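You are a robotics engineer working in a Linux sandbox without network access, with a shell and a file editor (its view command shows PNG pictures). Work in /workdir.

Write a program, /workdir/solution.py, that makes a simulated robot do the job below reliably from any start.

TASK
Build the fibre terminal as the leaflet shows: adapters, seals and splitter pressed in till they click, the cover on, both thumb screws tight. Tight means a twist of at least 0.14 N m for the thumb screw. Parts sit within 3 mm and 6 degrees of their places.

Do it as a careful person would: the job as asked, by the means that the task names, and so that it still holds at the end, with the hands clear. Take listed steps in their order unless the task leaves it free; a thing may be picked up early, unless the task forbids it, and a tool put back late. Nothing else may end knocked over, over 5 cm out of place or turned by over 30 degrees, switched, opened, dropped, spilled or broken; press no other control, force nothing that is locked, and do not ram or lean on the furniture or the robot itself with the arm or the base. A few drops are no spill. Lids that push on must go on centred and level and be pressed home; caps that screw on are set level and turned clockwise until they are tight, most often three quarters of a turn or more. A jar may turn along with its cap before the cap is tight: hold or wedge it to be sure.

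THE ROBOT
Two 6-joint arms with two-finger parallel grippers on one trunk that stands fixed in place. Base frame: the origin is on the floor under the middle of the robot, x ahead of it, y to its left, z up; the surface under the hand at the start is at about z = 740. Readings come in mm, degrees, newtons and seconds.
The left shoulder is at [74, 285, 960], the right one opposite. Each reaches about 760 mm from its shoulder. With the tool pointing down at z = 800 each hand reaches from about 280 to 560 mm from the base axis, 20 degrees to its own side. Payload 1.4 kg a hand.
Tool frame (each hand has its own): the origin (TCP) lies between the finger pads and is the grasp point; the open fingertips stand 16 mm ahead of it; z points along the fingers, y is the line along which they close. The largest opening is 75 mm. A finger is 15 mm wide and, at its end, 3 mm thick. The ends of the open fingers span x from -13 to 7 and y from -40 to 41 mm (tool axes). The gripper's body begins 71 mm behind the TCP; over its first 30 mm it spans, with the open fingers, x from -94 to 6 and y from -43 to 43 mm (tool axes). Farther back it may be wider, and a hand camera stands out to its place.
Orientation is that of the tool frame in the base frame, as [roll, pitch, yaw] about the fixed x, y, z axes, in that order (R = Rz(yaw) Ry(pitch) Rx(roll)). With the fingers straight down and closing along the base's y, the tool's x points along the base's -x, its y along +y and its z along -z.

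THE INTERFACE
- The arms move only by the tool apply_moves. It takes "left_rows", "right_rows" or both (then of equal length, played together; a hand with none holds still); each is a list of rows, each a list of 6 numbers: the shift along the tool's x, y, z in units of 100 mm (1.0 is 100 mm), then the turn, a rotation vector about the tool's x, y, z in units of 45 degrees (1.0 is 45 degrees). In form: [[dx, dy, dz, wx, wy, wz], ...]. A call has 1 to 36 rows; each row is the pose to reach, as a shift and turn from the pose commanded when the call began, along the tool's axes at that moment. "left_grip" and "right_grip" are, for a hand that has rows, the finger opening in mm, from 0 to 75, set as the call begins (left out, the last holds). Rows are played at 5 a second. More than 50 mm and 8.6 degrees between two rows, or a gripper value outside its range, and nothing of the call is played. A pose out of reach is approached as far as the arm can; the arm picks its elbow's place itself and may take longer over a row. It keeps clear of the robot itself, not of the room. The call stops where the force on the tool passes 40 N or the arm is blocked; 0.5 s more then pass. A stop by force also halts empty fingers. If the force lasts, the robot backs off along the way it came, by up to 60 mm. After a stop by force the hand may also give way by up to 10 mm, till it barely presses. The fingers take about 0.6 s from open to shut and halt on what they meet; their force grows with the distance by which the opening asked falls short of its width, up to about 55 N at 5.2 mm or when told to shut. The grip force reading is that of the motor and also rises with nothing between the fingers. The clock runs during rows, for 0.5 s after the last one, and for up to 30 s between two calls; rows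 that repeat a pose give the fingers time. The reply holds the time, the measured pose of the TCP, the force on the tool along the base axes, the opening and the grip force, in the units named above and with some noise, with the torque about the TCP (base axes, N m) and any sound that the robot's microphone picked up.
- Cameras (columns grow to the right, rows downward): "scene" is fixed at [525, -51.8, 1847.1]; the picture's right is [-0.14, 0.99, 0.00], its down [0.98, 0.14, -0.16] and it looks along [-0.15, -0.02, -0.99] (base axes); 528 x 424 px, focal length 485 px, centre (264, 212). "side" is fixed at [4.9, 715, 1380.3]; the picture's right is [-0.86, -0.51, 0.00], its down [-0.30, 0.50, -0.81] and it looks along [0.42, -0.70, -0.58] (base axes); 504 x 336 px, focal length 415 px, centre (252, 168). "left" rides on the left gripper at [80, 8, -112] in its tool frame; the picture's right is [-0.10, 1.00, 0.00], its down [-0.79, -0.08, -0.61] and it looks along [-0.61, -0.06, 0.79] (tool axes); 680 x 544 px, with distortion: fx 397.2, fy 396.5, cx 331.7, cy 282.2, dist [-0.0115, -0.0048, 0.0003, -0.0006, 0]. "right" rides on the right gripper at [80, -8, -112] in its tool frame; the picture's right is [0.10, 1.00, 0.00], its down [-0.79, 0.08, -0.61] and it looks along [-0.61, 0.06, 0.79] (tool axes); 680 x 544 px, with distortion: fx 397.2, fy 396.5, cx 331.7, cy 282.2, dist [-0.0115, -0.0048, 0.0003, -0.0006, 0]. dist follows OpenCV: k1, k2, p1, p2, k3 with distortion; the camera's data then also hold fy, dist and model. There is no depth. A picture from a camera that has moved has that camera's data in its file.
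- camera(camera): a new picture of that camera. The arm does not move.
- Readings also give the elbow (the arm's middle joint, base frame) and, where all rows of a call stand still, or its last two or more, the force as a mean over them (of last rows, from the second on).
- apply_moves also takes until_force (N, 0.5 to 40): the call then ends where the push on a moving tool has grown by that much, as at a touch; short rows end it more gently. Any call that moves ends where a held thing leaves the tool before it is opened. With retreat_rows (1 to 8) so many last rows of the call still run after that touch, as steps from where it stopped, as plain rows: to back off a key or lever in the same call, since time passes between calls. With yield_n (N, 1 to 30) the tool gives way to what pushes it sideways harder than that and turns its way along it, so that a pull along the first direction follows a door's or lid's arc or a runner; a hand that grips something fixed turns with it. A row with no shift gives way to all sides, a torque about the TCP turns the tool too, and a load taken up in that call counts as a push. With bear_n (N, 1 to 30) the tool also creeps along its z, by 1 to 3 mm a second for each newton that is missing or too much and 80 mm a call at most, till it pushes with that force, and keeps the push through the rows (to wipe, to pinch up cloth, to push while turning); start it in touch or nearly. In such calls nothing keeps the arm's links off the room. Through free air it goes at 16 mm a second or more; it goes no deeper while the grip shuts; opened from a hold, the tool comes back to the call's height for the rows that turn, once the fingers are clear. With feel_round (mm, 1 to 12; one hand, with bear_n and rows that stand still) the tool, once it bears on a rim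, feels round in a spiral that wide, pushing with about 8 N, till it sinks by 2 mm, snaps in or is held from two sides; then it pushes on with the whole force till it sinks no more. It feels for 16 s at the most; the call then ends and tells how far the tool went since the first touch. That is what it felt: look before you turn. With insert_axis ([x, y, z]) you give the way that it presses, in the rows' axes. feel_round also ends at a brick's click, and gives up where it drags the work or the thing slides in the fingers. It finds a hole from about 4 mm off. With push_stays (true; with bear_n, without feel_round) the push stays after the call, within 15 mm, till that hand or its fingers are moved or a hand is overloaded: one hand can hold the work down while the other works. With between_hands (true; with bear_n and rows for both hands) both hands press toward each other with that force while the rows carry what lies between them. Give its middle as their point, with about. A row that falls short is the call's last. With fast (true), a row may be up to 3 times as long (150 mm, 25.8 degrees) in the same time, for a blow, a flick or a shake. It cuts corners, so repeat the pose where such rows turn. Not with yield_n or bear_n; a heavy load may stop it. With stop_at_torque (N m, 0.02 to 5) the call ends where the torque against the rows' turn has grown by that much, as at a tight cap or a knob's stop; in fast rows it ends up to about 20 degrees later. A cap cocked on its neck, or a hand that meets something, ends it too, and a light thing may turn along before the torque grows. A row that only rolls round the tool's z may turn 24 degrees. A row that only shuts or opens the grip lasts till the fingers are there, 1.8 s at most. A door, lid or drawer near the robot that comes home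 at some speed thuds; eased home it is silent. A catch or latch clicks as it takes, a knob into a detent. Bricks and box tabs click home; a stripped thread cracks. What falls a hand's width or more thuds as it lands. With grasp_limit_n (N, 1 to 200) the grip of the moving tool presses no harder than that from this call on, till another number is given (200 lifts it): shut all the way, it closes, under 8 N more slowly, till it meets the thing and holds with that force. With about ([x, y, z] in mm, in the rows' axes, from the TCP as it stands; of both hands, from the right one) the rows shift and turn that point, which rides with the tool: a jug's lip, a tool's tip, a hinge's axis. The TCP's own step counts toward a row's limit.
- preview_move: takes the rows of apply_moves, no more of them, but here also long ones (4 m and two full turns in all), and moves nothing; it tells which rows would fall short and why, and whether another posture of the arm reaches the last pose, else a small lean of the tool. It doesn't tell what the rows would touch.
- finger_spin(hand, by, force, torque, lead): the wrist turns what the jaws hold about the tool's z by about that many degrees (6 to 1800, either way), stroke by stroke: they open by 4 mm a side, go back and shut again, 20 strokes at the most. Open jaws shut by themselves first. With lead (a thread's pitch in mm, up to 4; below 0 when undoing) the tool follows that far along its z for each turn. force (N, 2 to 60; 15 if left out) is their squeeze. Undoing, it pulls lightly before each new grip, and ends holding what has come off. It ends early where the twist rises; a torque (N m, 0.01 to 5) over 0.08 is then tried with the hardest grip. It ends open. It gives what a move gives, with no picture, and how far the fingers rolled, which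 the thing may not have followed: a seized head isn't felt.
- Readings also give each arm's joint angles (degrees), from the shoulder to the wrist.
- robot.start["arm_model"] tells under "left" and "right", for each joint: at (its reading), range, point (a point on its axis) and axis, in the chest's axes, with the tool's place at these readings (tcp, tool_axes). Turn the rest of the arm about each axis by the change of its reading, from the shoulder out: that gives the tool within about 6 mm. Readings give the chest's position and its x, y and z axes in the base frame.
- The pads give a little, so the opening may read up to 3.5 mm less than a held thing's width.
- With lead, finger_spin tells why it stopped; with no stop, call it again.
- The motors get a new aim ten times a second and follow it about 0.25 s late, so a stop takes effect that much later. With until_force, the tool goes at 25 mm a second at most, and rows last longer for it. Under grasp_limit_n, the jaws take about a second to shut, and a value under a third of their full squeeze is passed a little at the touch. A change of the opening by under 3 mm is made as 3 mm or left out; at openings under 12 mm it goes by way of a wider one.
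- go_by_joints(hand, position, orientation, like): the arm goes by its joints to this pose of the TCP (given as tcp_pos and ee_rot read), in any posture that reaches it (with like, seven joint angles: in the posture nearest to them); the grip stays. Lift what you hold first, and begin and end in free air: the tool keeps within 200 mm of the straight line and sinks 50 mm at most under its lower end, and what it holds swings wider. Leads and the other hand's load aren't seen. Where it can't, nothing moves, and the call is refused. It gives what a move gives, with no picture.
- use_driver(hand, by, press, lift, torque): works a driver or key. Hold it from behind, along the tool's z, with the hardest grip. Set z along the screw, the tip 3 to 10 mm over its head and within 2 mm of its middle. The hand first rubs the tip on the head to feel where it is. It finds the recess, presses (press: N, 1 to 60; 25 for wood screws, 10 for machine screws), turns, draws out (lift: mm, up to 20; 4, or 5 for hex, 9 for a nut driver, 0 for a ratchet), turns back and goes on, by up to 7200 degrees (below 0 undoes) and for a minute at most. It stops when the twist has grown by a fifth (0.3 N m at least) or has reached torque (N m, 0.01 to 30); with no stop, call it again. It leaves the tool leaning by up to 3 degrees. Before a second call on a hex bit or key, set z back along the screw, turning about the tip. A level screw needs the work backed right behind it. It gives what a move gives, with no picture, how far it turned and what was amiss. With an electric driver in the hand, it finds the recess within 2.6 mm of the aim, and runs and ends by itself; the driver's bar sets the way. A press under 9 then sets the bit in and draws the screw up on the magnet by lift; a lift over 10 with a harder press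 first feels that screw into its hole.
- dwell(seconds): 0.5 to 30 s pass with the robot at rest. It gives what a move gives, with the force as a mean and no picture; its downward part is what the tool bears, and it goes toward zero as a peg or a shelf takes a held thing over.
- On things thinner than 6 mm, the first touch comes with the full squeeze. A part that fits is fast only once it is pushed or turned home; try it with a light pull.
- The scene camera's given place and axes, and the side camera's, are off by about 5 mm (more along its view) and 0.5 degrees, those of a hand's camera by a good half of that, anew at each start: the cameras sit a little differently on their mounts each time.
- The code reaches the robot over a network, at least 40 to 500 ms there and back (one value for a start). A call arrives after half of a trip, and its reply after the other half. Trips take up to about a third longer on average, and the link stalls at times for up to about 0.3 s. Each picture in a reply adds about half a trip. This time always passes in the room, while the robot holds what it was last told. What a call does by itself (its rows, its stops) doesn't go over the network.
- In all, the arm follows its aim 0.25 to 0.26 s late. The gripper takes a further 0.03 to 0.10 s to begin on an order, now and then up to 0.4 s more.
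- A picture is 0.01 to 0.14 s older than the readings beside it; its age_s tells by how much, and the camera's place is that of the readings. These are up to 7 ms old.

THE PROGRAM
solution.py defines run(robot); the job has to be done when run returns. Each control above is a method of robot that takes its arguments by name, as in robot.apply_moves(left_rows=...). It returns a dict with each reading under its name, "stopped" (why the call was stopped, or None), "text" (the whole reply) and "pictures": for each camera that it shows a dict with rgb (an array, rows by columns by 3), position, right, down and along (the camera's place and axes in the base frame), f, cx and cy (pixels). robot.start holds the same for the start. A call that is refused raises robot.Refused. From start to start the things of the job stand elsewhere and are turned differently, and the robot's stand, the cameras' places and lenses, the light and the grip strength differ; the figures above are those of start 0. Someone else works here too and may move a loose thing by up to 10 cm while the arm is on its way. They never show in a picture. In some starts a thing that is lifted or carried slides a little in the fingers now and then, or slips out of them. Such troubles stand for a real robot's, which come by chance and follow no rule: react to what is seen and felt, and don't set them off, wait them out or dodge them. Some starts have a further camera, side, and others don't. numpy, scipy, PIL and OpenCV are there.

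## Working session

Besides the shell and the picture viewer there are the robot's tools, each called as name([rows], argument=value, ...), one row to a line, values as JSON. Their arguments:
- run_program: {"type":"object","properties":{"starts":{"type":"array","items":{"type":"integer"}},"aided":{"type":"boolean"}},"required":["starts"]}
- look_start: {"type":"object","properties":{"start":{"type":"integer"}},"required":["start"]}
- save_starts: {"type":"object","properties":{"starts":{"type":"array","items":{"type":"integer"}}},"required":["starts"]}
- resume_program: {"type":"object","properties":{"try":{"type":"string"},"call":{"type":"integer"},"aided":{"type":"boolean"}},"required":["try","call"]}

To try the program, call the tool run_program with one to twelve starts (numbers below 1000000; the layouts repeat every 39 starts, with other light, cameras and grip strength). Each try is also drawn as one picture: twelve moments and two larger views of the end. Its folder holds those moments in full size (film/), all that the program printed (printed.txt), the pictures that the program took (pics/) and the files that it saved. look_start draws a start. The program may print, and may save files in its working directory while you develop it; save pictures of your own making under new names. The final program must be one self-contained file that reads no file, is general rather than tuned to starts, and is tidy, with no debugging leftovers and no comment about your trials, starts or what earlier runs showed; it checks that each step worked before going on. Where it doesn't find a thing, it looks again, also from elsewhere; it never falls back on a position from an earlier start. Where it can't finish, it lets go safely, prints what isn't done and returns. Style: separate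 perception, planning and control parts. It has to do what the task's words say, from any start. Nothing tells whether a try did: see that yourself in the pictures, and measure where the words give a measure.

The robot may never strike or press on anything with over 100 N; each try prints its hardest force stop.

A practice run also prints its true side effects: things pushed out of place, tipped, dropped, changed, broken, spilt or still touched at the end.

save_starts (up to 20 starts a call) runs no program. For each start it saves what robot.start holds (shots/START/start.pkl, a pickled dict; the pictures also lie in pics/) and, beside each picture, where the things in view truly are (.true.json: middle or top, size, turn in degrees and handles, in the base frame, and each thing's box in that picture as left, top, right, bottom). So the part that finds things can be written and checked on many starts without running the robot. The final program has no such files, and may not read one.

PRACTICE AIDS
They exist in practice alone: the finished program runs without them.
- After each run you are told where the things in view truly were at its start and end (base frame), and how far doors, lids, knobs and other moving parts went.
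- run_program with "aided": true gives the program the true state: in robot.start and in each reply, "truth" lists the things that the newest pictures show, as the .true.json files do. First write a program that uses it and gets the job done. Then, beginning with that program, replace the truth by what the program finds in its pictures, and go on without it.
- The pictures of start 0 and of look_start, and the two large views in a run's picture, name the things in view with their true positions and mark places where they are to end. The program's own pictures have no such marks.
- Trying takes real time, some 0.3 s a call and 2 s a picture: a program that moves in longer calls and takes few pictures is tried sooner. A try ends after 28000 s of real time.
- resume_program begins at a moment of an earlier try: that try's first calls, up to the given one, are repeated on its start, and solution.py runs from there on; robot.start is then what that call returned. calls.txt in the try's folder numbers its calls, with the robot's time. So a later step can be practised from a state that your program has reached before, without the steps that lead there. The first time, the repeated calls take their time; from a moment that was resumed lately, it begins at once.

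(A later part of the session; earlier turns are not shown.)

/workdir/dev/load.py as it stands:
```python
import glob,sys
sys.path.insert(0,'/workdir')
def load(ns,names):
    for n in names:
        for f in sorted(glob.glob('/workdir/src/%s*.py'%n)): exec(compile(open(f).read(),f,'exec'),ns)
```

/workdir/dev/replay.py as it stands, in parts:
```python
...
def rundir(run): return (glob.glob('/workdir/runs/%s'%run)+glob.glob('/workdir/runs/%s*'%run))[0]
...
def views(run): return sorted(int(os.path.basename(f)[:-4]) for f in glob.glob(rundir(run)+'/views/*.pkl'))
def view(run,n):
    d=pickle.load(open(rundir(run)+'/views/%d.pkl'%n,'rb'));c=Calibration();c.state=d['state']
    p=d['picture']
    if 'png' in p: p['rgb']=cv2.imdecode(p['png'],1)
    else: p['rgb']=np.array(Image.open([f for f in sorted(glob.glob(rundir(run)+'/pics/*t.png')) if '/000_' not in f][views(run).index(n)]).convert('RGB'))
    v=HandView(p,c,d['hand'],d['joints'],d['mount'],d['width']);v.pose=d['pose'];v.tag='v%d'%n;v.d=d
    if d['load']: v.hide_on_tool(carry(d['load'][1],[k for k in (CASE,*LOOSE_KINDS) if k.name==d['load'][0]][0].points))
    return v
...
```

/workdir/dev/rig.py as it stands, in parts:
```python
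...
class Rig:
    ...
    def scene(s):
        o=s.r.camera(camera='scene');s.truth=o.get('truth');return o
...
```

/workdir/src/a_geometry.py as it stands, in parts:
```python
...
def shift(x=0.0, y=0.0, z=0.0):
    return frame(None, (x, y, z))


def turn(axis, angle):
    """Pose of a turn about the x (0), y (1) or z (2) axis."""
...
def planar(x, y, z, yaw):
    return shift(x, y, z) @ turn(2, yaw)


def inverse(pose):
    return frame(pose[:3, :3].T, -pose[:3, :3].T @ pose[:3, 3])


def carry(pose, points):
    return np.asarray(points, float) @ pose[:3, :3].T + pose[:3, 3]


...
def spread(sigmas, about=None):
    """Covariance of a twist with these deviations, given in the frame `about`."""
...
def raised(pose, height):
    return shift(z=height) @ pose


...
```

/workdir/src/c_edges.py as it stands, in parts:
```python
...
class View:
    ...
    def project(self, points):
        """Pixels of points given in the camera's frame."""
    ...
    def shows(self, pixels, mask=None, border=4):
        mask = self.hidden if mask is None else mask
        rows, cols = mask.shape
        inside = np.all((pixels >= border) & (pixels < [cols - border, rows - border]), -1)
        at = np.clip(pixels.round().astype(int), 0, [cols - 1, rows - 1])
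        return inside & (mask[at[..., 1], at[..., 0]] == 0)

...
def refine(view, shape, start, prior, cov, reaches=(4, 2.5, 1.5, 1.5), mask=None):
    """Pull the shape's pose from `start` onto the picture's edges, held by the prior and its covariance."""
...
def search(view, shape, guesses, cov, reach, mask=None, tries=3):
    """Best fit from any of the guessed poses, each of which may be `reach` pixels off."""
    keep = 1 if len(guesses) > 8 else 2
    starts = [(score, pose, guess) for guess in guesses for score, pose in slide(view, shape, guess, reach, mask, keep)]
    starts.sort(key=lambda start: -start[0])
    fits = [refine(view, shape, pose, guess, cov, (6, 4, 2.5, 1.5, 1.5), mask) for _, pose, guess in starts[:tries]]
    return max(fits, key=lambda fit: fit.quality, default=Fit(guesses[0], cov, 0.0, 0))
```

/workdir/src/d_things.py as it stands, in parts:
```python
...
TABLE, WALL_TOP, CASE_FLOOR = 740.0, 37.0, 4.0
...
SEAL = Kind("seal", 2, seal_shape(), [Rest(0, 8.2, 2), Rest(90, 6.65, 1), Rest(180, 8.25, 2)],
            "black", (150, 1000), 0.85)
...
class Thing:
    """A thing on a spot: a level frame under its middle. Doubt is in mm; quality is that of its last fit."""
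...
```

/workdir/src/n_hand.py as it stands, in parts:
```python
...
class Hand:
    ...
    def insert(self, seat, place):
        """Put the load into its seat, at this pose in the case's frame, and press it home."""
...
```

```bash
cd /workdir; cat src/o_job.py src/z_dev.py build.py; cat tmp/lg.sh; cat dev/replay.py
```

```text
# =============================================================================
# The job
# =============================================================================


class GiveUp(Exception):
    """A step has failed too often."""


class Job:
    """Decides what is to be done next, and picks up the pieces when it goes wrong."""

    def __init__(self, robot):
        self.robot, self.world = robot, World(Calibration())
        self.hands = {name: Hand(robot, name, self.world) for name in SIDES}
        self.tight = []

    def use(self, name):
        """This hand, with the other one out of its way."""
        for hand in self.hands.values():
            if hand.name != name:
                hand.park()
        return self.hands[name]

    def persist(self, step, failures=8, rounds=40):
        """Repeat a step till it tells that nothing of it is left to do."""
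        for _ in range(rounds):
            checkpoint(self)  # DEV
            try:
                if self.world.case_lost:
                    self.survey()
                if step():
                    return
            except (Trouble, self.robot.Refused) as trouble:
                trace("TROUBLE", str(trouble))  # DEV
                failures -= 1
                if not failures:
                    raise GiveUp(trouble) from None
                self.recover()
        raise GiveUp("a step did not come to an end")

    def recover(self):
        """Get both hands clear and empty, and their commands known again."""
        for hand in self.hands.values():
            for _ in range(0 if hand.parked else 3):
                try:
                    self._free(hand)
                    break
                except (Trouble, self.robot.Refused) as trouble:
                    trace("TROUBLE in recovery", str(trouble))  # DEV
                    continue

    def _free(self, hand):
        arm, load = hand.arm, hand.load
        if load and arm.width < max(load.grasp.width - 6, 1.2):
            self.world.case_lost |= load.kind is CASE
            self.world.last_lost, hand.load, load = arm.pose[:2, 3], None, None
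        if not load:
            arm.grip(min(arm.width + FINGER_ROOM, 75))
        hand.rise(np.clip(TABLE + 110 - arm.pose[2, 3], 0, 70))
        arm.jump(arm.read)
        self.world.calibration.loosen((3, 3, 2))
        if load:
            middle = carry(arm.pose, load.points.mean(0))
            thing = self.world.case if load.kind is CASE else Thing(load.kind, load.grasp.start, shift(*middle))
            way = Planner(self.world, thing).place_to_leave(hand.name, load.grasp)
            if way is None:
                raise Trouble(f"there is no room to set the {load.kind.name} down")
            hand.put(*way)

    def get_bearings(self):
        """Find the case and the table from above, then learn each arm's errors from looks at the case."""
        for hand in self.hands.values():
            hand.arm.jump(hand.home)
            hand.parked = True
        views = [View(reply["pictures"]["scene"]) for reply in (self.robot.camera(camera="scene"), self.robot.start)]
        self.world.overlook(views)
        self.world.chart_table(views)
        for name in SIDES:
            self.persist(lambda: self._calibrate(self.use(name)))
        self.world.chart_table(views)

    def _calibrate(self, hand):
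        hand.viewpoints.unused[:] = True
        seen = 0
        for pose in hand.viewpoints.of_case(self.world, 7):
            hand.fly(pose, 75)
            seen += hand.look()[1]
        if seen < 4:
            self.world.case_lost = True
            raise Trouble("the case is not where it was")
        return True

    def survey(self, kinds=()):
        """Look round, first where something was last lost, till the case and all things of these kinds are found."""
        world, points = self.world, Viewpoints.POINTS
        interest = (Terrain(world).height[cells(points)] < TABLE + 70).astype(float)
        if world.last_lost is not None:
            interest *= 1 + 30 * np.exp(-np.sum((points[:, :2] - world.last_lost) ** 2, 1) / 2 / 80 ** 2)
        for hand in self.hands.values():
            hand.viewpoints.unused[:] = True
        for _ in range(30):
            if not world.case_lost and all(world.missing(kind) <= 0 for kind in kinds):
                return True
            unknown = grown(world.specks & ~grown(Terrain(world).taken, 30), 14)[cells(points)]
            offers = {name: hand.viewpoints.best(world, interest * (1 + 30 * unknown)) for name, hand in self.hands.items()}
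            name = max(offers, key=lambda name: offers[name][0] * (1 if self.hands[name].parked else 3))
            hand, (_, index, shown) = self.use(name), offers[name]
            hand.viewpoints.unused[index] = False
            hand.fly(hand.viewpoints.poses[index], 75)
            world.take_in(hand.look()[0])
            interest[shown] *= 0.1
        return False

    def carry_out(self, hop, seats=None):
        """Make one hop. Tells whether the thing was moved."""
        trace("HOP", hop.thing.kind.name, hop.hand, cost=hop.cost, at=hop.thing.middle, rolls=(hop.grasp.start.roll, hop.grasp.end.roll), tilt=-np.degrees(np.arcsin(hop.grasp.take[2, 0])), askew=hop.grasp.askew, goal=hop.goal, to=hop.spot[:2, 3])  # DEV
        hand, place = self.use(hop.hand), inverse(self.world.case.spot) @ hop.spot
        if not hand.pick(hop):
            trace("not as planned")  # DEV
            return False
        if seats and hop.goal is not None:
            hand.insert(seats[hop.goal], place)
        else:
            hand.put(hop.spot, hop.grasp.end, hop.grasp.give)
        return True

    def place_case(self):
        """Move the case to where both hands can work in it, after clearing that place."""
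        world, choice = self.world, None

        def step():
            nonlocal choice
            choice = choice or case_place(world)
            if choice is None:
                return True
            spot, in_way = choice
            in_way[:] = [thing for thing in in_way if thing in world.loose]
            if in_way:
                barred = grown(footprint(carry(spot, CASE.points)), 10)
                hop = plan_hop(world, in_way[:1], seats_of(in_way[0].kind), spot, barred, later=True)
            else:
                hop = Planner(world, world.case).next_hop(spot[None])
            if hop is None:
                choice = None
                raise Trouble("there is no way to move the case")
            return self.carry_out(hop) and hop.goal is not None

        self.persist(step, failures=4)

    def fill(self, seats):
        """Bring one of a step's parts nearer to its seat. Tells whether all of them are home."""
        world, kind = self.world, seats[0].kind
        if world.proud:
            name, pose = pushing_plan(world, world.proud[0])
            self.use(name).push_home(world.proud[0], pose)
            if world.proud:
                raise Trouble(f"the {kind.name} does not go home")
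            return False
        seats = [seat for seat in seats if seat not in world.filled]
        if not seats:
            return True
        if not world.of_kind(kind) and not self.survey([kind]):
            raise Trouble(f"a {kind.name} is not to be found")
        hop = plan_hop(world, world.of_kind(kind), seats, world.case.spot)
        if hop is None:
            raise Trouble(f"there is no way to bring the {kind.name} to its seat")
        self.carry_out(hop, seats)
        return False

    def tighten(self, seat):
        if seat not in self.tight:
            name, yaws = screwing_plan(self.world, seat)
            trace("SCREW", name, yaws=yaws)  # DEV
            Screwing(self.use(name), seat, yaws).run()
            self.tight.append(seat)
        return True

    def look_round(self):
        self.persist(lambda: self.survey(LOOSE_KINDS) or True)

    def assemble(self):
        for seats in STEPS:
            self.persist(lambda: self.fill(seats))
        for seat in seats_of(SCREW):
            self.persist(lambda: self.tighten(seat), failures=3)

    def withdraw(self):
        self.recover()
        for hand in self.hands.values():
            try:
                hand.park()
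            except (Trouble, self.robot.Refused) as trouble:
                print(f"The {hand.name} hand is not back at its side: {trouble}.")

    def left_to_do(self):
        seats = [seat for seat in itertools.chain(*STEPS) if seat not in self.world.filled or seat in self.world.proud]
        return ([f"fit a {seat.kind.name}" for seat in seats]
                + ["tighten a screw" for seat in seats_of(SCREW) if seat not in self.tight])


def run(robot):
    return dev_run(robot)  # DEV
    job = Job(robot)
    try:
        job.get_bearings()
        job.look_round()
        job.place_case()
        job.assemble()
    except GiveUp as reason:
        print(f"Giving up: {reason}.")
    job.withdraw()
    print("Not done: " + ", ".join(job.left_to_do()) if job.left_to_do() else "The terminal is built.")
# ---- development only -------------------------------------------------------
import os, pickle, time, traceback, glob
np.set_printoptions(linewidth=220, suppress=True, precision=2)
DEV = dict(calls=0, log=None, phase=0, t=0.0, t0=time.time(), truth=None)
RESUME = None
STOP_AFTER = None


def trace(*a, **k):
    if DEV["log"] is None:
        DEV["log"] = open("log.txt", "a")
    def show(v):
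        try: return str(np.round(v, 2)) if not isinstance(v, (str, bool, type(None))) else str(v)
        except Exception: return str(v)
    print("%d" % DEV["calls"], *a, *["%s=%s" % (n, show(v)) for n, v in k.items()], file=DEV["log"], flush=True)


class Counting:
    def __init__(self, robot):
        self.robot, self.start, self.Refused = robot, robot.start, robot.Refused

    def __getattr__(self, name):
        def call(**k):
            DEV["calls"] += 1
            reply = getattr(self.robot, name)(**k)
            DEV["t"] = reply.get("time_s", DEV["t"])
            if name == "camera":
                DEV["truth"], DEV["picture"] = reply.get("truth"), reply["pictures"][k["camera"]]
            if reply.get("heard") or reply.get("stopped"):
                trace("REPLY", heard=reply.get("heard"), stopped=reply.get("stopped"))
            return reply
        return call


def keep_view(hand, view):
    view.tag = "v%d" % DEV["calls"]
    os.makedirs("views", exist_ok=True)
    picture = {k: v for k, v in DEV["picture"].items() if k != "rgb"}
    picture["png"] = cv2.imencode(".png", np.asarray(DEV["picture"]["rgb"], np.uint8))[1]
    pickle.dump(dict(picture=picture, hand=hand.name, joints=view.joints, mount=hand.mount, width=hand.arm.width, pose=view.pose,
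                     case=hand.world.case.spot, truth=DEV["truth"], state=hand.world.calibration.state, load=hand.load and (hand.load.kind.name, hand.load.pose)),
                open("views/%d.pkl" % DEV["calls"], "wb"))


def _known():
    known = {name: value for name, value in globals().items() if isinstance(value, (type, Kind)) and getattr(value, "__module__", None) == Kind.__module__}
    known.update({"seat%d" % k: seat for k, seat in enumerate(itertools.chain(*STEPS))})
    return known


def checkpoint(job):
    ids = {id(value): name for name, value in _known().items()}
    ids[id(job.robot)] = "robot"
    ids.update({id(hand.viewpoints): "viewpoints" for hand in job.hands.values()})
    class P(pickle.Pickler):
        def persistent_id(self, obj): return ids.get(id(obj))
    os.makedirs("ckpt", exist_ok=True)
    with open("ckpt/%d.pkl" % DEV["calls"], "wb") as f:
        P(f).dump((job, DEV["phase"], DEV["calls"]))
    trace("--- checkpoint", t=DEV["t"], real=time.time() - DEV["t0"], cpu=time.process_time())


def restore(path, robot):
    known = {**_known(), "robot": robot, "viewpoints": None}
    class U(pickle.Unpickler):
        def persistent_load(self, name): return known[name]
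    job, DEV["phase"], DEV["calls"] = U(open(path, "rb")).load()
    for name, hand in job.hands.items():
        picture = dict(rgb=np.zeros((544, 680, 3)), f=397.2, cx=331.7, cy=282.2, position=(0, 0, 0), right=X, down=Y, along=Z)
        hand.viewpoints = Viewpoints(HandView(picture, job.world.calibration, name, hand.arm.joints, hand.mount, 75))
    return job


def dev_run(robot):
    cv2.setNumThreads(1)
    robot = Counting(robot)
    job = restore(glob.glob("/workdir/runs/%s/ckpt/%d.pkl" % RESUME)[0], robot) if RESUME else Job(robot)
    try:
        for DEV["phase"], phase in list(enumerate((job.get_bearings, job.look_round, job.place_case, job.assemble)))[DEV["phase"]:]:
            trace("=== PHASE", phase.__name__)
            phase()
            if phase.__name__ == STOP_AFTER:
                break
    except GiveUp as reason:
        print(f"Giving up: {reason}.")
    except Exception:
        trace("CRASH", traceback.format_exc())
        print("CRASH", traceback.format_exc()[-300:])
        return
    checkpoint(job)
    job.withdraw()
    print("Not done: " + ", ".join(job.left_to_do()) if job.left_to_do() else "The terminal is built.")
"""python build.py dev [RESUME_DIR CALL] [stop=phase] | final"""
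import glob,sys,re
mode=sys.argv[1];files=sorted(glob.glob('/workdir/src/*.py'))
if mode=='final': files=[f for f in files if 'z_dev' not in f]
parts=[open(f).read().rstrip('\n') for f in files]
text='\n\n\n'.join(parts)+'\n'
if mode=='final': text=''.join(l for l in text.splitlines(True) if not l.rstrip().endswith('# DEV'))
else:
    text='import os\nos.environ["OMP_NUM_THREADS"]=os.environ["OPENBLAS_NUM_THREADS"]="1"\n'+text
    a=[x for x in sys.argv[2:] if '=' not in x]
    if a: text=text.replace('RESUME = None','RESUME = (%r, %d)'%(a[0],int(a[1])))
    for x in sys.argv[2:]:
        if x.startswith('stop='): text=text.replace('STOP_AFTER = None','STOP_AFTER = %r'%x[5:])
compile(text,'solution.py','exec');open('/workdir/solution.py','w').write(text);print(mode,len(text.splitlines()),'lines')
# usage: lg.sh run [from] [to] : compact log
f=$(ls -d /workdir/runs/$1*|head -1)/log.txt
awk -v a=${2:-0} -v b=${3:-99999} '$1+0>=a && $1+0<=b' $f | grep -v -E "^[0-9]+ (saw|case v|--- |held|press |examined|REPLY heard=snap)" | sed -E 's/ +/ /g; s/\[ /[/g; s/ \]/]/g' | cut -c1-${W:-175}
import sys; sys.path.insert(0,'/workdir/dev')
from offline import *
import offline
from PIL import Image
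def rundir(run): return (glob.glob('/workdir/runs/%s'%run)+glob.glob('/workdir/runs/%s*'%run))[0]
def picture(run,n):
    f=glob.glob(rundir(run)+'/pics/%03d_*.png'%n)[0];p=json.load(open(f[:-4]+'.json'));p['rgb']=np.array(Image.open(f).convert('RGB'));return p
def views(run): return sorted(int(os.path.basename(f)[:-4]) for f in glob.glob(rundir(run)+'/views/*.pkl'))
def view(run,n):
    d=pickle.load(open(rundir(run)+'/views/%d.pkl'%n,'rb'));c=Calibration();c.state=d['state']
    p=d['picture']
    if 'png' in p: p['rgb']=cv2.imdecode(p['png'],1)
    else: p['rgb']=np.array(Image.open([f for f in sorted(glob.glob(rundir(run)+'/pics/*t.png')) if '/000_' not in f][views(run).index(n)]).convert('RGB'))
    v=HandView(p,c,d['hand'],d['joints'],d['mount'],d['width']);v.pose=d['pose'];v.tag='v%d'%n;v.d=d
    if d['load']: v.hide_on_tool(carry(d['load'][1],[k for k in (CASE,*LOOSE_KINDS) if k.name==d['load'][0]][0].points))
    return v
def bgr(v): return np.ascontiguousarray(v.rgb.astype(np.uint8)[:,:,::-1])
from viz import overlay
KN={k.name:k for k in (CASE,*LOOSE_KINDS)}
def held_crop(run,n,r=70,S=3,g=0.7,mark=True):
    v=view(run,n);d=v.d;k=KN[d['load'][0]];P=inverse(v.mount)@d['load'][1];c=v.project(carry(P,k.points)).mean(0)
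    v=HandView(d['picture'],Calibration(),d['hand'],d['joints'],d['mount'],d['width']);v.pose=d['pose']
    im=overlay(vars(offline),v,[(k.shape,P)] if mark else [],S,(c[0]-r,c[1]-r,c[0]+r,c[1]+r),g);cv2.putText(im,str(n),(3,16),0,0.6,(0,0,255));return im
```

```bash
cd /workdir; ls runs | tail -8; for r in 031_start0 031_start1; do echo == $r; grep -E "seal" runs/$r/log.txt | sed -E 's/ +/ /g; s/\[ /[/g; s/ \]/]/g' | cut -c1-150 | head -42; done
```

```text
030_start0
030_start1
030_start12
030_start18
031_start0
031_start1
031_start12
031_start18
== 031_start0
35 saw seal 90 at=[441.71 -131.39 746.67] yaw=3.13 q=0.99 d=4.47 old=None
39 saw seal 90 at=[379.92 -412.8 748.18] yaw=-50.74 q=0.98 d=3.34 old=None
66 saw seal 90 at=[441.27 -131.85 747.4] yaw=2.93 q=0.98 d=2.35 old=[-0.44 -0.46 0.73]
245 HOP seal right cost=3.02 at=[441.27 -131.85 747.4] rolls=[90 0] tilt=40.0 askew=False goal=None to=[420. -130.]
247 examined seal 90 at=[442.61 -131.31 748.71] yaw=3.35 q=0.97 moved=[1.34 0.54 1.31]
250 examined seal 90 at=[443.25 -132.23 748.21] yaw=3.03 q=0.94 moved=[0.64 -0.92 -0.5]
253 gripped seal width=21.1 due=21.8 off=[0.3 -0.8 -0.35 -0.05 -0.05 0.1]
255 held seal v255 q=0.91 off=[-0.43 -0.07 0.28 -0.02 2.25 -0.05] seen=[-0.02 -0.09 -0.24 -0.09 2.65 -0.08]
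257 held seal v257 q=0.87 off=[-0.43 -0.07 0.28 -0.02 2.25 -0.05] seen=[-0.5 -0.03 0.42 -0.06 2.16 -0.12]
262 examined seal 0 at=[419.5 -131.63 749.45] yaw=-0.12 q=0.93 moved=[-0.5 -1.63 1.25]
262 HOP seal right cost=0.0 at=[419.5 -131.63 749.45] rolls=[0 0] tilt=0.0 askew=False goal=1 to=[447.44 -40.94]
264 examined seal 0 at=[419.4 -132.42 749.28] yaw=179.95 q=0.91 moved=[-0.1 -0.79 -0.17]
267 examined seal 0 at=[419.43 -132.3 749.45] yaw=-179.81 q=0.91 moved=[0.03 0.12 0.17]
270 gripped seal width=12.2 due=13.3 off=[-0.12 0.25 -0.5 0.03 -0.02 0.2]
272 held seal v272 q=0.98 off=[-1.22 0.03 -0.19 -0.22 -0.71 -0.11] seen=[-1.84 0.11 0.39 -0.54 -2.13 -0.13]
274 held seal v274 q=0.94 off=[-1.22 0.03 -0.19 -0.22 -0.71 -0.11] seen=[-1.89 0.11 0.46 -0.29 -1.88 -0.13]
278 held seal v278 q=0.91 off=[-1.22 0.03 -0.19 -0.22 -0.71 -0.11] seen=[-1.93 0.14 0.54 -0.29 -1.66 -0.25]
292 held seal v292 q=0.9 off=[-1.22 0.03 -0.19 -0.22 -0.71 -0.11] seen=[-0.94 0.05 -0.38 -0.37 -2.28 -0.32]
308 in seat seal q=0.9 n=118 off=[0.01 -0.49 0.27 -1.94 -2.04 0.76] top=0.88
308 HOP seal right cost=3.51 at=[379.92 -412.8 748.18] rolls=[90 0] tilt=-37.0 askew=False goal=None to=[320. -110.]
310 examined seal 90 at=[379.46 -413.5 750.71] yaw=-50.77 q=0.95 moved=[-0.46 -0.7 2.54]
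315 examined seal 90 at=[378.98 -414.61 752.27] yaw=-50.71 q=0.93 moved=[-0.48 -1.11 1.56]
318 gripped seal width=21.1 due=21.8 off=[-0.51 0.83 1.35 -0.26 -0.06 -0.15]
320 held seal v320 q=0.96 off=[0.04 -0.23 1.08 0.2 0.88 -0.37] seen=[-0.04 -0.26 1.21 0.34 0.87 -0.58]
322 held seal v322 q=0.96 off=[0.04 -0.23 1.08 0.2 0.88 -0.37] seen=[-0.01 -0.24 1.19 0.21 1.07 -0.48]
327 examined seal 0 at=[319.36 -112.49 749.38] yaw=14.96 q=0.98 moved=[-0.64 -2.49 1.18]
327 HOP seal left cost=0.11 at=[319.36 -112.49 749.38] rolls=[0 0] tilt=0.0 askew=False goal=0 to=[448.24 78.35]
331 examined seal 0 at=[319.4 -112.19 749.32] yaw=-164.97 q=0.95 moved=[0.04 0.3 -0.05]
336 examined seal 0 at=[319.15 -112.43 749.55] yaw=-165.21 q=0.92 moved=[-0.25 -0.24 0.23]
339 gripped seal width=12.2 due=13.3 off=[1.09 0.65 -0.11 0.26 -0.15 0.05]
341 held seal v341 q=0.94 off=[-1.34 -0.05 0.36 0.5 -0.69 0.38] seen=[-2.23 -0.21 1.3 0.9 -1.68 0.43]
343 held seal v343 q=0.95 off=[-1.34 -0.05 0.36 0.5 -0.69 0.38] seen=[-2.28 -0.22 1.34 0.93 -1.71 0.44]
347 held seal v347 q=0.9 off=[-1.34 -0.05 0.36 0.5 -0.69 0.38] seen=[-2.29 -0.22 1.09 1.11 -3.31 0.44]
361 in seat seal q=0.89 n=120 off=[0.15 -0.37 -0.14 -1.22 2.05 0.24] top=0.39
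== 031_start1
35 saw seal 90 at=[343.2 -157.28 745.79] yaw=16.31 q=0.97 d=4.33 old=None
35 saw seal 90 at=[386.94 -204.16 745.72] yaw=-15.86 q=0.95 d=4.42 old=None
41 HOP seal right cost=3.08 at=[343.2 -157.28 745.79] rolls=[90 0] tilt=40.0 askew=False goal=None to=[320. -150.]
43 examined seal 90 at=[342.97 -156.87 746.89] yaw=15.91 q=0.93 moved=[-0.24 0.4 1.1]
46 examined seal 90 at=[343. -156.37 746.99] yaw=16.42 q=0.9 moved=[0.03 0.5 0.1]
48 gripped seal width=21.1 due=21.8 off=[-1.13 0.2 -0.14 -0.1 -0.06 0.16]
50 held seal v50 q=0.76 off=[0.2 -0.07 -0.39 -0.09 1.63 0.13] seen=[0.67 -0.22 -1.01 -0.18 2.03 0.33]
52 held seal v52 q=0.79 off=[0.2 -0.07 -0.39 -0.09 1.63 0.13] seen=[-0.57 -0.02 0.95 -0.14 1.07 0.13]
52 saw seal 90 at=[386.68 -204.61 746.38] yaw=-16.0 q=0.98 d=2.78 old=[-0.26 -0.45 0.67]
57 examined seal 90 at=[320.07 -144.15 747.22] yaw=15.58 q=0.73 moved=[0.07 5.85 -0.98]
223 HOP seal right cost=3.04 at=[320.07 -144.15 747.22] rolls=[90 0] tilt=40.0 askew=False goal=None to=[310. -140.]
225 examined seal 0 at=[320.32 -145.57 748.64] yaw=15.3 q=0.93 moved=[0.24 -1.42 1.42]
225 HOP seal right cost=0.03 at=[320.32 -145.57 748.64] rolls=[0 0] tilt=0.0 askew=False goal=1 to=[509.41 -99.25]
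227 examined seal 0 at=[320.28 -146.24 748.54] yaw=16.34 q=0.87 moved=[-0.03 -0.67 -0.1]
230 examined seal 0 at=[320.12 -145.64 748.01] yaw=16.02 q=0.89 moved=[-0.16 0.6 -0.52]
235 gripped seal width=12.0 due=13.3 off=[0.66 0.82 0.71 -0.21 -0.04 0.06]
237 held seal v237 q=0.91 off=[-0.26 0.1 0.93 -0.45 -0.62 -0.61] seen=[-2.02 0.39 2.8 -0.89 -2.75 -0.43]
239 held seal v239 q=0.87 off=[-0.26 0.1 0.93 -0.45 -0.62 -0.61] seen=[-1.21 0.32 1.86 -1.11 -2.85 -0.91]
243 held seal v243 q=0.9 off=[-0.26 0.1 0.93 -0.45 -0.62 -0.61] seen=[-1.45 0.32 2.2 -0.58 -1.84 -0.82]
254 held seal v254 q=0.89 off=[-0.26 0.1 0.93 -0.45 -0.62 -0.61] seen=[-1.21 0.27 1.88 -0.72 -2.62 -0.67]
262 held seal v262 q=0.95 off=[-0.26 0.1 0.93 -0.45 -0.62 -0.61] seen=[-1.19 0.32 2.03 -0.8 -1.08 -0.94]
276 in seat seal q=0.89 n=121 off=[0.55 0.15 -1.18 1.41 1.85 -0.33] top=-0.66
276 HOP seal right cost=4.93 at=[386.68 -204.61 746.38] rolls=[90 0] tilt=40.0 askew=False goal=None to=[300. -140.]
278 examined seal 90 at=[386.53 -204.04 747.23] yaw=-16.05 q=0.94 moved=[-0.15 0.57 0.85]
280 examined seal 90 at=[386.72 -203.64 746.97] yaw=-16.29 q=0.9 moved=[0.19 0.41 -0.27]
282 gripped seal width=21.1 due=21.8 off=[-0.72 -0.56 -0.29 -0.29 0.04 -0.04]
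284 held seal v284 q=0.8 off=[-0.39 -0.03 0.23 0.02 1.93 0.01] seen=[0.12 -0.11 -0.46 0.08 2.42 -0.02]
286 held seal v286 q=0.76 off=[-0.39 -0.03 0.23 0.02 1.93 0.01] seen=[-0.39 0.04 0.33 0.04 2.04 -0.04]
291 examined seal 180 at=[303.6 -141.41 748.37] yaw=-134.86 q=0.91 moved=[3.6 -1.41 0.17]
291 HOP seal right cost=8.23 at=[303.6 -141.41 748.37] rolls=[180 90] tilt=-27.0 askew=False goal=None to=[330. -190.]
293 examined seal 0 at=[303.6 -141.44 748.67] yaw=-134.96 q=0.94 moved=[0. -0.03 0.3]
293 HOP seal left cost=1.83 at=[303.6 -141.44 748.67] rolls=[0 0] tilt=24.0 askew=False goal=0 to=[508.83 19.92]
297 examined seal 180 at=[301.84 -143.09 749.24] yaw=-134.99 q=0.91 moved=[-1.77 -1.65 0.57]
297 HOP seal right cost=8.23 at=[301.84 -143.09 749.24] rolls=[180 90] tilt=-27.0 askew=False goal=None to=[320. -190.]
301 examined seal 180 at=[303.84 -141.29 749.02] yaw=45.01 q=0.95 moved=[2. 1.8 -0.22]
303 examined seal 180 at=[303.84 -141.32 749.33] yaw=-134.89 q=0.93 moved=[-0. -0.03 0.31]
305 gripped seal width=21.2 due=21.8 off=[-0.5 -0.07 -0.19 0.06 0.4 -0.29]
307 held seal v307 q=0.97 off=[-0.46 0. -0.27 0.09 -1.49 -0.13] seen=[-0.15 0.01 -0.69 0.2 -1.65 -0.26]
309 held seal v309 q=0.97 off=[-0.46 0. -0.27 0.09 -1.49 -0.13] seen=[-0.37 0.01 -0.19 0.14 -2.15 -0.18]
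314 examined seal 90 at=[318.04 -186.74 747.25] yaw=-151.13 q=0.94 moved=[-1.96 3.26 0.6]
314 HOP seal right cost=4.87 at=[318.04 -186.74 747.25] rolls=[90 0] tilt=40.0 askew=False goal=None to=[280. -180.]
316 examined seal 90 at=[317.99 -186.42 747.41] yaw=-151.27 q=0.93 moved=[-0.05 0.32 0.17]
```

```bash
cd /workdir; cat dev/offline.py | head -60; cat dev/viz.py; python - <<'E'
import json,glob
d=json.load(open(glob.glob('/workdir/shots/0/pics/*scene.true.json')[0]))
print(type(d)); 
for t in (d if isinstance(d,list) else d.get('things',d)): print(t)
E
```

```text
import sys,time; sys.path.insert(0,'/workdir/dev')
from load import load
def trace(*a,**k):
    if VERB: print(*a,*['%s=%s'%(n,np.round(v,2) if not isinstance(v,(str,type(None))) else v) for n,v in k.items()])
VERB=False
load(globals(),['a_','b_','c_','d_','e_','f_','g_','i_','j_','k_','l_','m_'])
from tools_common import *
np.set_printoptions(linewidth=200,suppress=True,precision=2)
KIND={'flanged adapter':ADAPTER,'cable seal':SEAL,'thumb screw':SCREW,'splitter cassette':SPLITTER,'desiccant capsule':CAPSULE,'slack spool':SPOOL,'splice deck':DECK,'terminal cover':COVER,'screw holder':HOLDER,'terminal case':CASE}
def world_of(s,rng=None):
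    w=World(Calibration());ts=[t for t in truth(s) if t['name'] in KIND]
    v=View(start(s)['pictures']['scene'])
    for t in ts:
        k=KIND[t['name']];x,y,z=t['centre']
        if k is CASE: w.calibration.place_landmark(planar(x,y,TABLE,t['yaw']),(1,1,1));continue
        rest=k.rests[1] if t['tilt'] else k.rests[0]
        w.loose.append(Thing(k,rest,planar(x,y,TABLE+(3.5 if z==754 else 0),t['yaw']+(180*rng.integers(2) if rng and k is SEAL else 0))))
        if k is SCREW: w.loose[-1].spot=w.loose[-1].spot@shift(0,-1)
        w.trodden|=footprint(w.loose[-1].points)
    w.trodden|=footprint(w.case.points)
    w.chart_table([v])
    # what the arms hide at the start is seen later
    P=Chart(v).paints;w.table|=largest(grown(grown(P['table']|grown(P['black'],40)&(GRID[...,0]>400),-4),4));w.table|=(GRID[...,0]<600)&(GRID[...,0]>400)&(GRID[...,1]>-480)
    return w
def draw(w,terr=None,S=1):
    terr=terr or Terrain(w);h=terr.height-TABLE
    im=np.full((*CHART_SIZE,3),120,np.uint8);im[w.table]=(200,200,200);im[terr.ground]=(220,255,220)
    m=h>0;im[m]=np.stack([255-np.clip(h*4,0,255),np.zeros_like(h),np.clip(h*4,0,255)],-1)[m]
    return np.ascontiguousarray(im[::-1,::-1])
from tools_common import *
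def overlay(ns,view,items,scale=2,box=None,g=1.0,mask=None):
    im=gamma(view.rgb[:,:,::-1].clip(0,255),g)
    im=cv2.resize(im,None,fx=scale,fy=scale,interpolation=cv2.INTER_CUBIC)
    for shape,pose in items:
        e=ns['visible_edges'](view,shape,pose,mask)
        if not len(e.points): continue
        _,px,n=e.in_picture(view,pose)
        off,st=ns['match_edges'](view,px,n,e.contrast,1.5)
        for p,o,s in zip(px,off,st):
            c=(0,160,0) if abs(o)<0.6 and s>0.3 else ((255,0,0) if abs(o)<1.5 and s>0.3 else (0,0,255))
            q=(p+0.5)*scale-0.5
            cv2.circle(im,(int(round(q[0]*8)),int(round(q[1]*8))),9,c,-1,cv2.LINE_AA,3)
    if box is not None: im=im[int(box[1]*scale):int(box[3]*scale),int(box[0]*scale):int(box[2]*scale)]
    return np.ascontiguousarray(im)
def ortho(ns,view,pose,z,x0,x1,y0,y1,s=6,grid=10):
    xs=np.arange(x0,x1,1/s);ys=np.arange(y1,y0,-1/s)
    P=np.stack([*np.meshgrid(xs,ys),np.full((len(ys),len(xs)),z)],-1)
    px=view.project(ns['carry'](pose,P)).astype(np.float32)
    im=cv2.remap(view.rgb,px,None,cv2.INTER_CUBIC).clip(0,255).astype(np.uint8)[:,:,::-1].copy()
    for x in range(int(np.ceil(x0/grid))*grid,int(x1),grid):
        for y in range(int(np.ceil(y0/grid))*grid,int(y1),grid):
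            cv2.drawMarker(im,(int(round((x-x0)*s)),int(round((y1-y)*s))),(0,0,255),cv2.MARKER_CROSS,5,1)
        cv2.putText(im,str(x),(int((x-x0)*s)-10,12),0,0.35,(255,0,0))
    for y in range(int(np.ceil(y0/grid))*grid,int(y1),grid): cv2.putText(im,str(y),(2,int((y1-y)*s)+4),0,0.35,(255,0,0))
    return im
<class 'dict'>
{'name': 'terminal case', 'centre': [476.0, -23.0, 758.0], 'size': [190.0, 140.0, 37.0], 'yaw': 175.0, 'tilt': 0, 'foot_top_z': [740.0, 777.0], 'box': [244, 216, 325, 316]}
{'name': 'slack spool', 'centre': [583.0, -327.0, 749.0], 'size': [43.0, 43.0, 18.0], 'yaw': 158.0, 'tilt': 0, 'foot_top_z': [740.0, 758.0], 'box': [132, 284, 154, 304]}
{'name': 'desiccant capsule', 'centre': [274.0, -118.0, 749.0], 'size': [20.0, 20.0, 18.0], 'yaw': -65.0, 'tilt': 0, 'foot_top_z': [740.0, 758.0], 'box': [251, 168, 260, 178]}
{'name': 'splice deck', 'centre': [279.0, 275.0, 746.0], 'size': [164.0, 52.0, 12.0], 'yaw': 86.0, 'tilt': 0, 'foot_top_z': [740.0, 752.0], 'box': [387, 180, 463, 217]}
{'name': 'terminal cover', 'centre': [506.0, 254.0, 757.0], 'size': [190.0, 140.0, 35.0], 'yaw': -104.0, 'tilt': 0, 'foot_top_z': [740.0, 775.0], 'handles': [[506.0, 254.0, 765.0]], 'box': [355, 252, 457, 344]}
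{'name': 'flanged adapter', 'centre': [299.0, -274.0, 745.0], 'size': [22.0, 27.0, 10.0], 'yaw': 168.0, 'tilt': 0, 'foot_top_z': [740.0, 749.0]}
{'name': 'flanged adapter', 'centre': [522.0, -203.0, 745.0], 'size': [22.0, 27.0, 10.0], 'yaw': -5.0, 'tilt': 0, 'foot_top_z': [740.0, 749.0], 'box': [196, 270, 209, 279]}
{'name': 'flanged adapter', 'centre': [566.0, -261.0, 745.0], 'size': [22.0, 27.0, 10.0], 'yaw': -109.0, 'tilt': 0, 'foot_top_z': [740.0, 749.0], 'box': [168, 284, 179, 297]}
{'name': 'flanged adapter', 'centre': [353.0, -139.0, 745.0], 'size': [22.0, 27.0, 10.0], 'yaw': -11.0, 'tilt': 0, 'foot_top_z': [740.0, 749.0], 'box': [235, 201, 248, 210]}
{'name': 'cable seal', 'centre': [381.0, -417.0, 746.0], 'size': [22.0, 13.0, 16.0], 'yaw': -51.0, 'tilt': 90, 'foot_top_z': [740.0, 753.0], 'box': [114, 195, 127, 206]}
{'name': 'cable seal', 'centre': [443.0, -137.0, 746.0], 'size': [22.0, 13.0, 16.0], 'yaw': 3.0, 'tilt': 90, 'foot_top_z': [740.0, 753.0], 'box': [232, 239, 241, 249]}
{'name': 'splitter cassette', 'centre': [445.0, -207.0, 748.0], 'size': [70.0, 22.0, 16.0], 'yaw': -162.0, 'tilt': 0, 'foot_top_z': [740.0, 756.0], 'box': [198, 224, 213, 257]}
{'name': 'thumb screw', 'centre': [342.0, -215.0, 750.0], 'size': [22.0, 21.0, 30.0], 'yaw': 26.0, 'tilt': 90, 'foot_top_z': [740.0, 761.0]}
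{'name': 'thumb screw', 'centre': [314.0, 42.0, 750.0], 'size': [22.0, 21.0, 30.0], 'yaw': 162.0, 'tilt': 90, 'foot_top_z': [740.0, 761.0], 'box': [316, 196, 330, 206]}
{'name': 'screw holder', 'centre': [280.0, -40.0, 749.0], 'size': [90.0, 32.0, 19.0], 'yaw': -90.0, 'tilt': 0, 'foot_top_z': [740.0, 759.0], 'box': [268, 172, 285, 187]}
```

```bash
cd /workdir; cat > tmp/s1.py <<'E'
import sys; sys.path.insert(0,'/workdir/dev')
from replay import *
for run in ('031_start0','031_start1','031_start12','031_start18'):
    last=None
    for n in views(run):
        d=pickle.load(open(rundir(run)+'/views/%d.pkl'%n,'rb'))
        for t in d['truth'] or []:
            if t['name']=='cable seal':
                key=(tuple(np.round(np.array(t['centre'])/4)),round(t['yaw']/5),round(t['tilt']/10))
                last=last or set()
                if key not in last and t['centre'][2]<752:
                    last.add(key);print(run,n,t['centre'],t['yaw'],t['tilt'],t['foot_top_z'])
E
python tmp/s1.py
```

```text
031_start0 5 [381.0, -417.0, 746.0] -51.0 90 [740.0, 753.0]
031_start0 5 [443.0, -137.0, 746.0] 3.0 90 [740.0, 753.0]
031_start0 262 [420.0, -138.0, 748.0] 180.0 0 [740.0, 756.0]
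031_start0 327 [320.0, -119.0, 748.0] -165.0 0 [740.0, 756.0]
031_start1 5 [387.0, -203.0, 746.0] -16.0 90 [740.0, 753.0]
031_start1 5 [344.0, -156.0, 746.0] 16.0 90 [740.0, 753.0]
031_start1 57 [322.0, -145.0, 748.0] 15.0 0 [740.0, 756.0]
031_start1 291 [305.0, -140.0, 748.0] -135.0 0 [740.0, 756.0]
031_start1 314 [319.0, -185.0, 746.0] -151.0 90 [740.0, 753.0]
031_start1 332 [286.0, -179.0, 748.0] -105.0 0 [740.0, 756.0]
031_start1 353 [310.0, -187.0, 746.0] -151.0 90 [740.0, 753.0]
031_start1 372 [324.0, -122.0, 748.0] -166.0 0 [740.0, 756.0]
031_start12 5 [340.0, -341.0, 746.0] -86.0 90 [740.0, 753.0]
031_start12 5 [371.0, -197.0, 746.0] -87.0 90 [740.0, 753.0]
031_start12 210 [394.0, 171.0, 748.0] -16.0 0 [740.0, 756.0]
031_start12 304 [441.0, 180.0, 748.0] 0.0 0 [740.0, 756.0]
031_start12 381 [348.0, -288.0, 746.0] -165.0 90 [740.0, 753.0]
031_start12 400 [350.0, -285.0, 748.0] 0.0 0 [740.0, 756.0]
031_start18 5 [547.0, -62.0, 746.0] -118.0 90 [740.0, 753.0]
031_start18 5 [252.0, -232.0, 746.0] 143.0 90 [740.0, 753.0]
031_start18 261 [268.0, -265.0, 747.0] 143.0 90 [740.0, 753.0]
031_start18 263 [288.0, -306.0, 746.0] 153.0 90 [740.0, 753.0]
031_start18 278 [409.0, -268.0, 748.0] 165.0 0 [740.0, 756.0]
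031_start18 398 [325.0, 48.0, 748.0] 149.0 0 [740.0, 756.0]
031_start18 555 [453.0, 101.0, 748.0] -180.0 0 [740.0, 756.0]
```

```bash
cd /workdir; cat > tmp/s2.py <<'E'
import sys; sys.path.insert(0,'/workdir/dev')
from replay import *
out=[]
for run in ('031_start0','031_start1','031_start12','031_start18','030_start0','030_start1','030_start12','030_start18'):
    seen=set()
    for n in views(run):
        d=pickle.load(open(rundir(run)+'/views/%d.pkl'%n,'rb'))
        ts=d['truth'] or []
        cs=[t for t in ts if t['name']=='terminal case']
        for t in ts:
            if t['name']=='cable seal' and t['centre'][2]<749 and t['foot_top_z'][0]<741:
                dist=np.linalg.norm(d['pose'][:3,3]-t['centre'])
                key=(tuple(np.round(d['pose'][:3,3]/15)),tuple(t['centre']))
                if dist>380 or key in seen: continue
                seen.add(key)
                v=view(run,n)
                px=v.project(carry(inverse(v.pose),np.array(t['centre'])))
                if not v.shows(px+np.array([(0,0),(25,0),(-25,0),(0,25),(0,-25)])).all(): continue
                rest=SEAL.rests[1 if t['tilt'] else 0]
                th=Thing(SEAL,rest,planar(*t['centre'][:2],TABLE,t['yaw']))
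                cov=spread((9,9,1.2,.6,.6,4),inverse(th.pose)@raised(th.spot,rest.height))
                f=search(v,SEAL.shape,[inverse(v.pose)@th.pose],cov,10*397/dist+2,tries=2)
                if f.quality<0.7: continue
                c=v.project(carry(f.pose,SEAL.points)).mean(0).astype(int)
                out.append(dict(run=run,n=n,tilt=t['tilt'],dist=dist,pose=f.pose,q=f.quality))
pickle.dump(out,open('/workdir/tmp/seals.pkl','wb'));print(len(out))
FLIP=shift(z=16.45)@turn(1,180)
for o in out:
    v=view(o['run'],o['n']);cov=spread((2,2,2,.6,.6,.6))
    a=refine(v,SEAL.shape,o['pose'],o['pose'],cov,(2,1.5,1.5));b=refine(v,SEAL.shape,o['pose']@FLIP,o['pose']@FLIP,cov,(2,1.5,1.5))
    o['e']=a.quality-b.quality
for tilt in (0,90):
    for lo,hi in ((0,170),(170,230),(230,400)):
        e=np.array([o['e'] for o in out if o['tilt']==tilt and lo<o['dist']<=hi]);print(tilt,lo,hi,len(e),(e>0).mean(),np.sort(e*100).round(0)[:12])
E
time python tmp/s2.py
```

```text
156
0 0 170 12 0.5 [-6. -6. -3. -3. -1. -0.  7.  7. 10. 10. 18. 22.]
0 170 230 31 0.41935483870967744 [-3. -3. -3. -3. -2. -2. -2. -2. -2. -2. -1. -1.]
0 230 400 5 1.0 [3. 3. 4. 5. 9.]
90 0 170 13 1.0 [ 9. 10. 11. 12. 13. 13. 13. 19. 19. 19. 21. 22.]
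90 170 230 24 1.0 [ 8.  9.  9. 10. 10. 12. 13. 14. 14. 15. 15. 15.]
90 230 400 71 1.0 [1. 2. 2. 3. 4. 4. 4. 4. 5. 5. 5. 5.]
real	0m40.632s
user	0m40.146s
sys	0m0.620s
```

```bash
cd /workdir; awk '$1+0>=553' runs/031_start0/log.txt | grep -v -E "^[0-9]+ (--- |case v)" | sed -E 's/ +/ /g; s/\[ /[/g; s/ \]/]/g' | cut -c1-170 | head -90
```

```text
553 in seat cover q=0.89 n=215 off=[0.33 0.2 1.13 0.22 0.04 -0.05] top=1.46
553 HOP screw right cost=0.06 at=[344.26 -216.64 751.69] rolls=[90 0] tilt=-37.0 askew=False goal=0 to=[379.96 85.48]
557 examined screw 90 at=[344.24 -218.27 751.56] yaw=25.39 q=0.94 moved=[-0.03 -1.63 -0.12]
561 examined screw 90 at=[344.47 -217.98 751.83] yaw=25.45 q=0.92 moved=[0.23 0.3 0.26]
566 gripped screw width=20.6 due=21.5 off=[-1.4 0.44 -0.4 0.05 0.04 0.07]
568 held screw v568 q=0.81 off=[-0.89 -0.08 -0.86 0.04 0.71 -0.06] seen=[-1.68 -0.02 0.44 0.07 0.32 -0.09]
570 held screw v570 q=0.87 off=[-0.89 -0.08 -0.86 0.04 0.71 -0.06] seen=[-0.85 0.01 -1.44 -0.1 -1.71 0.14]
574 held screw v574 q=0.92 off=[-0.89 -0.08 -0.86 0.04 0.71 -0.06] seen=[-0.73 -0.1 -1.55 0.1 -1.05 -0.13]
587 tap nudge=[0. 0. 0.] miss=[-0.32 0.08] before=[0.43 -1.39 4.93] after=[-0.47 0.15 -2.64]
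590 held screw v590 q=0.86 off=[-0.89 -0.08 -0.86 0.04 0.71 -0.06] seen=[-0.61 -0.07 -1.84 0.07 -1.07 -0.08]
592 tap nudge=[0. 1.35 0.] miss=[-0.07 -0.09] before=[1.3 -1.4 9.21] after=[0.21 0.66 -2.23]
595 held screw v595 q=0.89 off=[-0.89 -0.08 -0.86 0.04 0.71 -0.06] seen=[-0.48 -0.11 -2.05 0.09 -0.8 -0.12]
600 tap nudge=[0. -1.35 0.] miss=[-0.01 -0.02] before=[0.63 -2.66 4.29] after=[-0.85 -1.72 -2.29]
603 held screw v603 q=0.9 off=[-0.89 -0.08 -0.86 0.04 0.71 -0.06] seen=[-0.88 -0.08 -1.45 0.1 -1.22 -0.13]
608 tap nudge=[1.35 0. 0.] miss=[0.29 -0.17] before=[2.66 -2.18 6.83] after=[1.61 -0.91 -2.58]
611 held screw v611 q=0.88 off=[-0.89 -0.08 -0.86 0.04 0.71 -0.06] seen=[-0.72 -0.15 -1.81 0.19 -1.12 -0.26]
624 tap nudge=[-1.35 0. 0.] miss=[-0.06 0.32] before=[-0.43 -1.68 6.74] after=[-0.42 -1.29 -2.76]
627 held screw v627 q=0.87 off=[-0.89 -0.08 -0.86 0.04 0.71 -0.06] seen=[-0.5 -0.06 -2.05 0.05 -0.57 -0.07]
632 tap nudge=[1.89 2.43 0.] miss=[-0.05 -0.09] before=[3.36 -0.58 10.25] after=[2. 2.41 -2.95]
635 held screw v635 q=0.85 off=[-0.89 -0.08 -0.86 0.04 0.71 -0.06] seen=[-0.84 -0.06 -1.59 0.13 -0.64 -0.18]
640 tap nudge=[-1.89 -2.43 0.] miss=[-0.2 0.1] before=[-1.12 -4.28 6.64] after=[-4.36 -2.04 -2.7]
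643 held screw v643 q=0.92 off=[-0.89 -0.08 -0.86 0.04 0.71 -0.06] seen=[-0.67 -0.1 -1.95 0.13 -0.51 -0.17]
646 tap nudge=[-2.43 1.89 0.] miss=[0.16 0.12] before=[-1.07 -0.35 8.01] after=[-2.53 1.79 -2.29]
649 held screw v649 q=0.86 off=[-0.89 -0.08 -0.86 0.04 0.71 -0.06] seen=[-0.28 -0.15 -2.52 0.2 -0.06 -0.27]
656 tap nudge=[2.43 -1.89 0.] miss=[-0.27 -0.07] before=[2.84 -3.28 4.4] after=[0.04 -0.74 -6.81]
658 press force=4 off=[-2.24 1.64 -1.56] read=[0.3 1. 2.4] heard=None
659 pressed offset=[2.11 0.33 -1.41] clicks=0
662 in seat screw q=0.82 n=112 off=[0.2 -0.15 0.13 -0.04 0.1 0.] top=0.15
662 HOP screw right cost=0.0 at=[338.1 170.23 751.02] rolls=[90 0] tilt=40.0 askew=False goal=0 to=[376.98 -51.21]
664 examined screw 90 at=[338.17 172.05 750.18] yaw=-45.49 q=0.92 moved=[0.08 1.82 -0.84]
667 examined screw 90 at=[338.44 173.07 750.25] yaw=-44.31 q=0.9 moved=[0.26 1.02 0.07]
672 gripped screw width=20.5 due=21.5 off=[-0.87 -0.17 0.54 0.2 -0.12 -0.1]
674 held screw v674 q=0.95 off=[-1.06 0.06 0.43 -0.02 -0.49 -0.02] seen=[-1.12 0.12 0.07 -0.06 -1.12 -0.07]
676 held screw v676 q=0.95 off=[-1.06 0.06 0.43 -0.02 -0.49 -0.02] seen=[-0.73 0.09 0.3 -0.02 -0.08 -0.02]
680 held screw v680 q=0.95 off=[-1.06 0.06 0.43 -0.02 -0.49 -0.02] seen=[-0.87 0.08 -0.19 -0.03 -0.93 -0.03]
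684 tap nudge=[0. 0. 0.] miss=[0.21 0.09] before=[-1.34 0.16 3.19] after=[2.83 -0.42 -4.46]
686 press force=4 off=[-0.08 0.21 3.64] read=[-2.1 -0.5 4.1] heard=None
687 pressed offset=[1.98 -1.68 5.22] clicks=0
690 in seat screw q=0.15 n=72 off=[-0.23 -0.12 0.53 0.66 -1.37 -0.] top=0.82
690 TROUBLE the screw does not show in its seat
711 saw screw 90 at=[381.1 -128.41 750.41] yaw=5.11 q=0.59 d=6.19 old=None
711 HOP screw right cost=0.0 at=[381.1 -128.41 750.41] rolls=[90 0] tilt=40.0 askew=False goal=0 to=[378.41 -51.06]
715 examined screw 90 at=[364.41 -109.12 750.76] yaw=-41.97 q=0.1 moved=[-16.69 19.3 0.34]
715 not as planned
733 saw screw 90 at=[381.61 -127.51 750.42] yaw=5.92 q=0.61 d=6.18 old=None
733 HOP screw right cost=0.0 at=[381.61 -127.51 750.42] rolls=[90 0] tilt=40.0 askew=False goal=0 to=[378.51 -51.01]
737 examined screw 90 at=[388.43 -88.97 751.28] yaw=-98.54 q=0.15 moved=[6.82 38.54 0.86]
737 not as planned
755 saw screw 90 at=[380.82 -127.19 750.41] yaw=5.81 q=0.6 d=6.17 old=None
755 HOP screw right cost=0.0 at=[380.82 -127.19 750.41] rolls=[90 0] tilt=40.0 askew=False goal=0 to=[378.17 -50.89]
759 examined screw 90 at=[390.71 -88.32 751.22] yaw=-100.11 q=0.15 moved=[9.9 38.88 0.81]
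759 not as planned
775 saw screw 90 at=[385.74 -61.68 793.6] yaw=53.2 q=0.65 d=3.58 old=None
775 HOP screw right cost=0.33 at=[385.74 -61.68 793.6] rolls=[90 0] tilt=-32.0 askew=False goal=0 to=[378.82 -51.02]
779 examined screw 180 at=[385.06 -63.66 790.8] yaw=67.1 q=0.51 moved=[-0.68 -1.99 -2.8]
779 not as planned
797 saw screw 90 at=[381.07 -128. 750.31] yaw=5.61 q=0.58 d=6.18 old=None
797 HOP screw right cost=0.0 at=[381.07 -128. 750.31] rolls=[90 0] tilt=40.0 askew=False goal=0 to=[378.18 -51.09]
801 examined screw 90 at=[392.3 -86.26 751.16] yaw=-106.93 q=0.15 moved=[11.23 41.74 0.85]
801 not as planned
819 saw screw 90 at=[381.19 -127.08 750.45] yaw=4.21 q=0.56 d=6.18 old=None
819 HOP screw right cost=0.0 at=[381.19 -127.08 750.45] rolls=[90 0] tilt=40.0 askew=False goal=0 to=[378.41 -51.12]
823 examined screw 90 at=[391.48 -87.03 751.3] yaw=-101.55 q=0.14 moved=[10.29 40.05 0.85]
823 not as planned
841 saw screw 90 at=[381.16 -127.23 750.43] yaw=5.71 q=0.6 d=6.19 old=None
841 HOP screw right cost=0.0 at=[381.16 -127.23 750.43] rolls=[90 0] tilt=40.0 askew=False goal=0 to=[378.42 -51.14]
845 examined screw 90 at=[368.5 -104.99 750.93] yaw=-49.04 q=0.09 moved=[-12.66 22.24 0.49]
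845 not as planned
863 CRASH Traceback (most recent call last):
```

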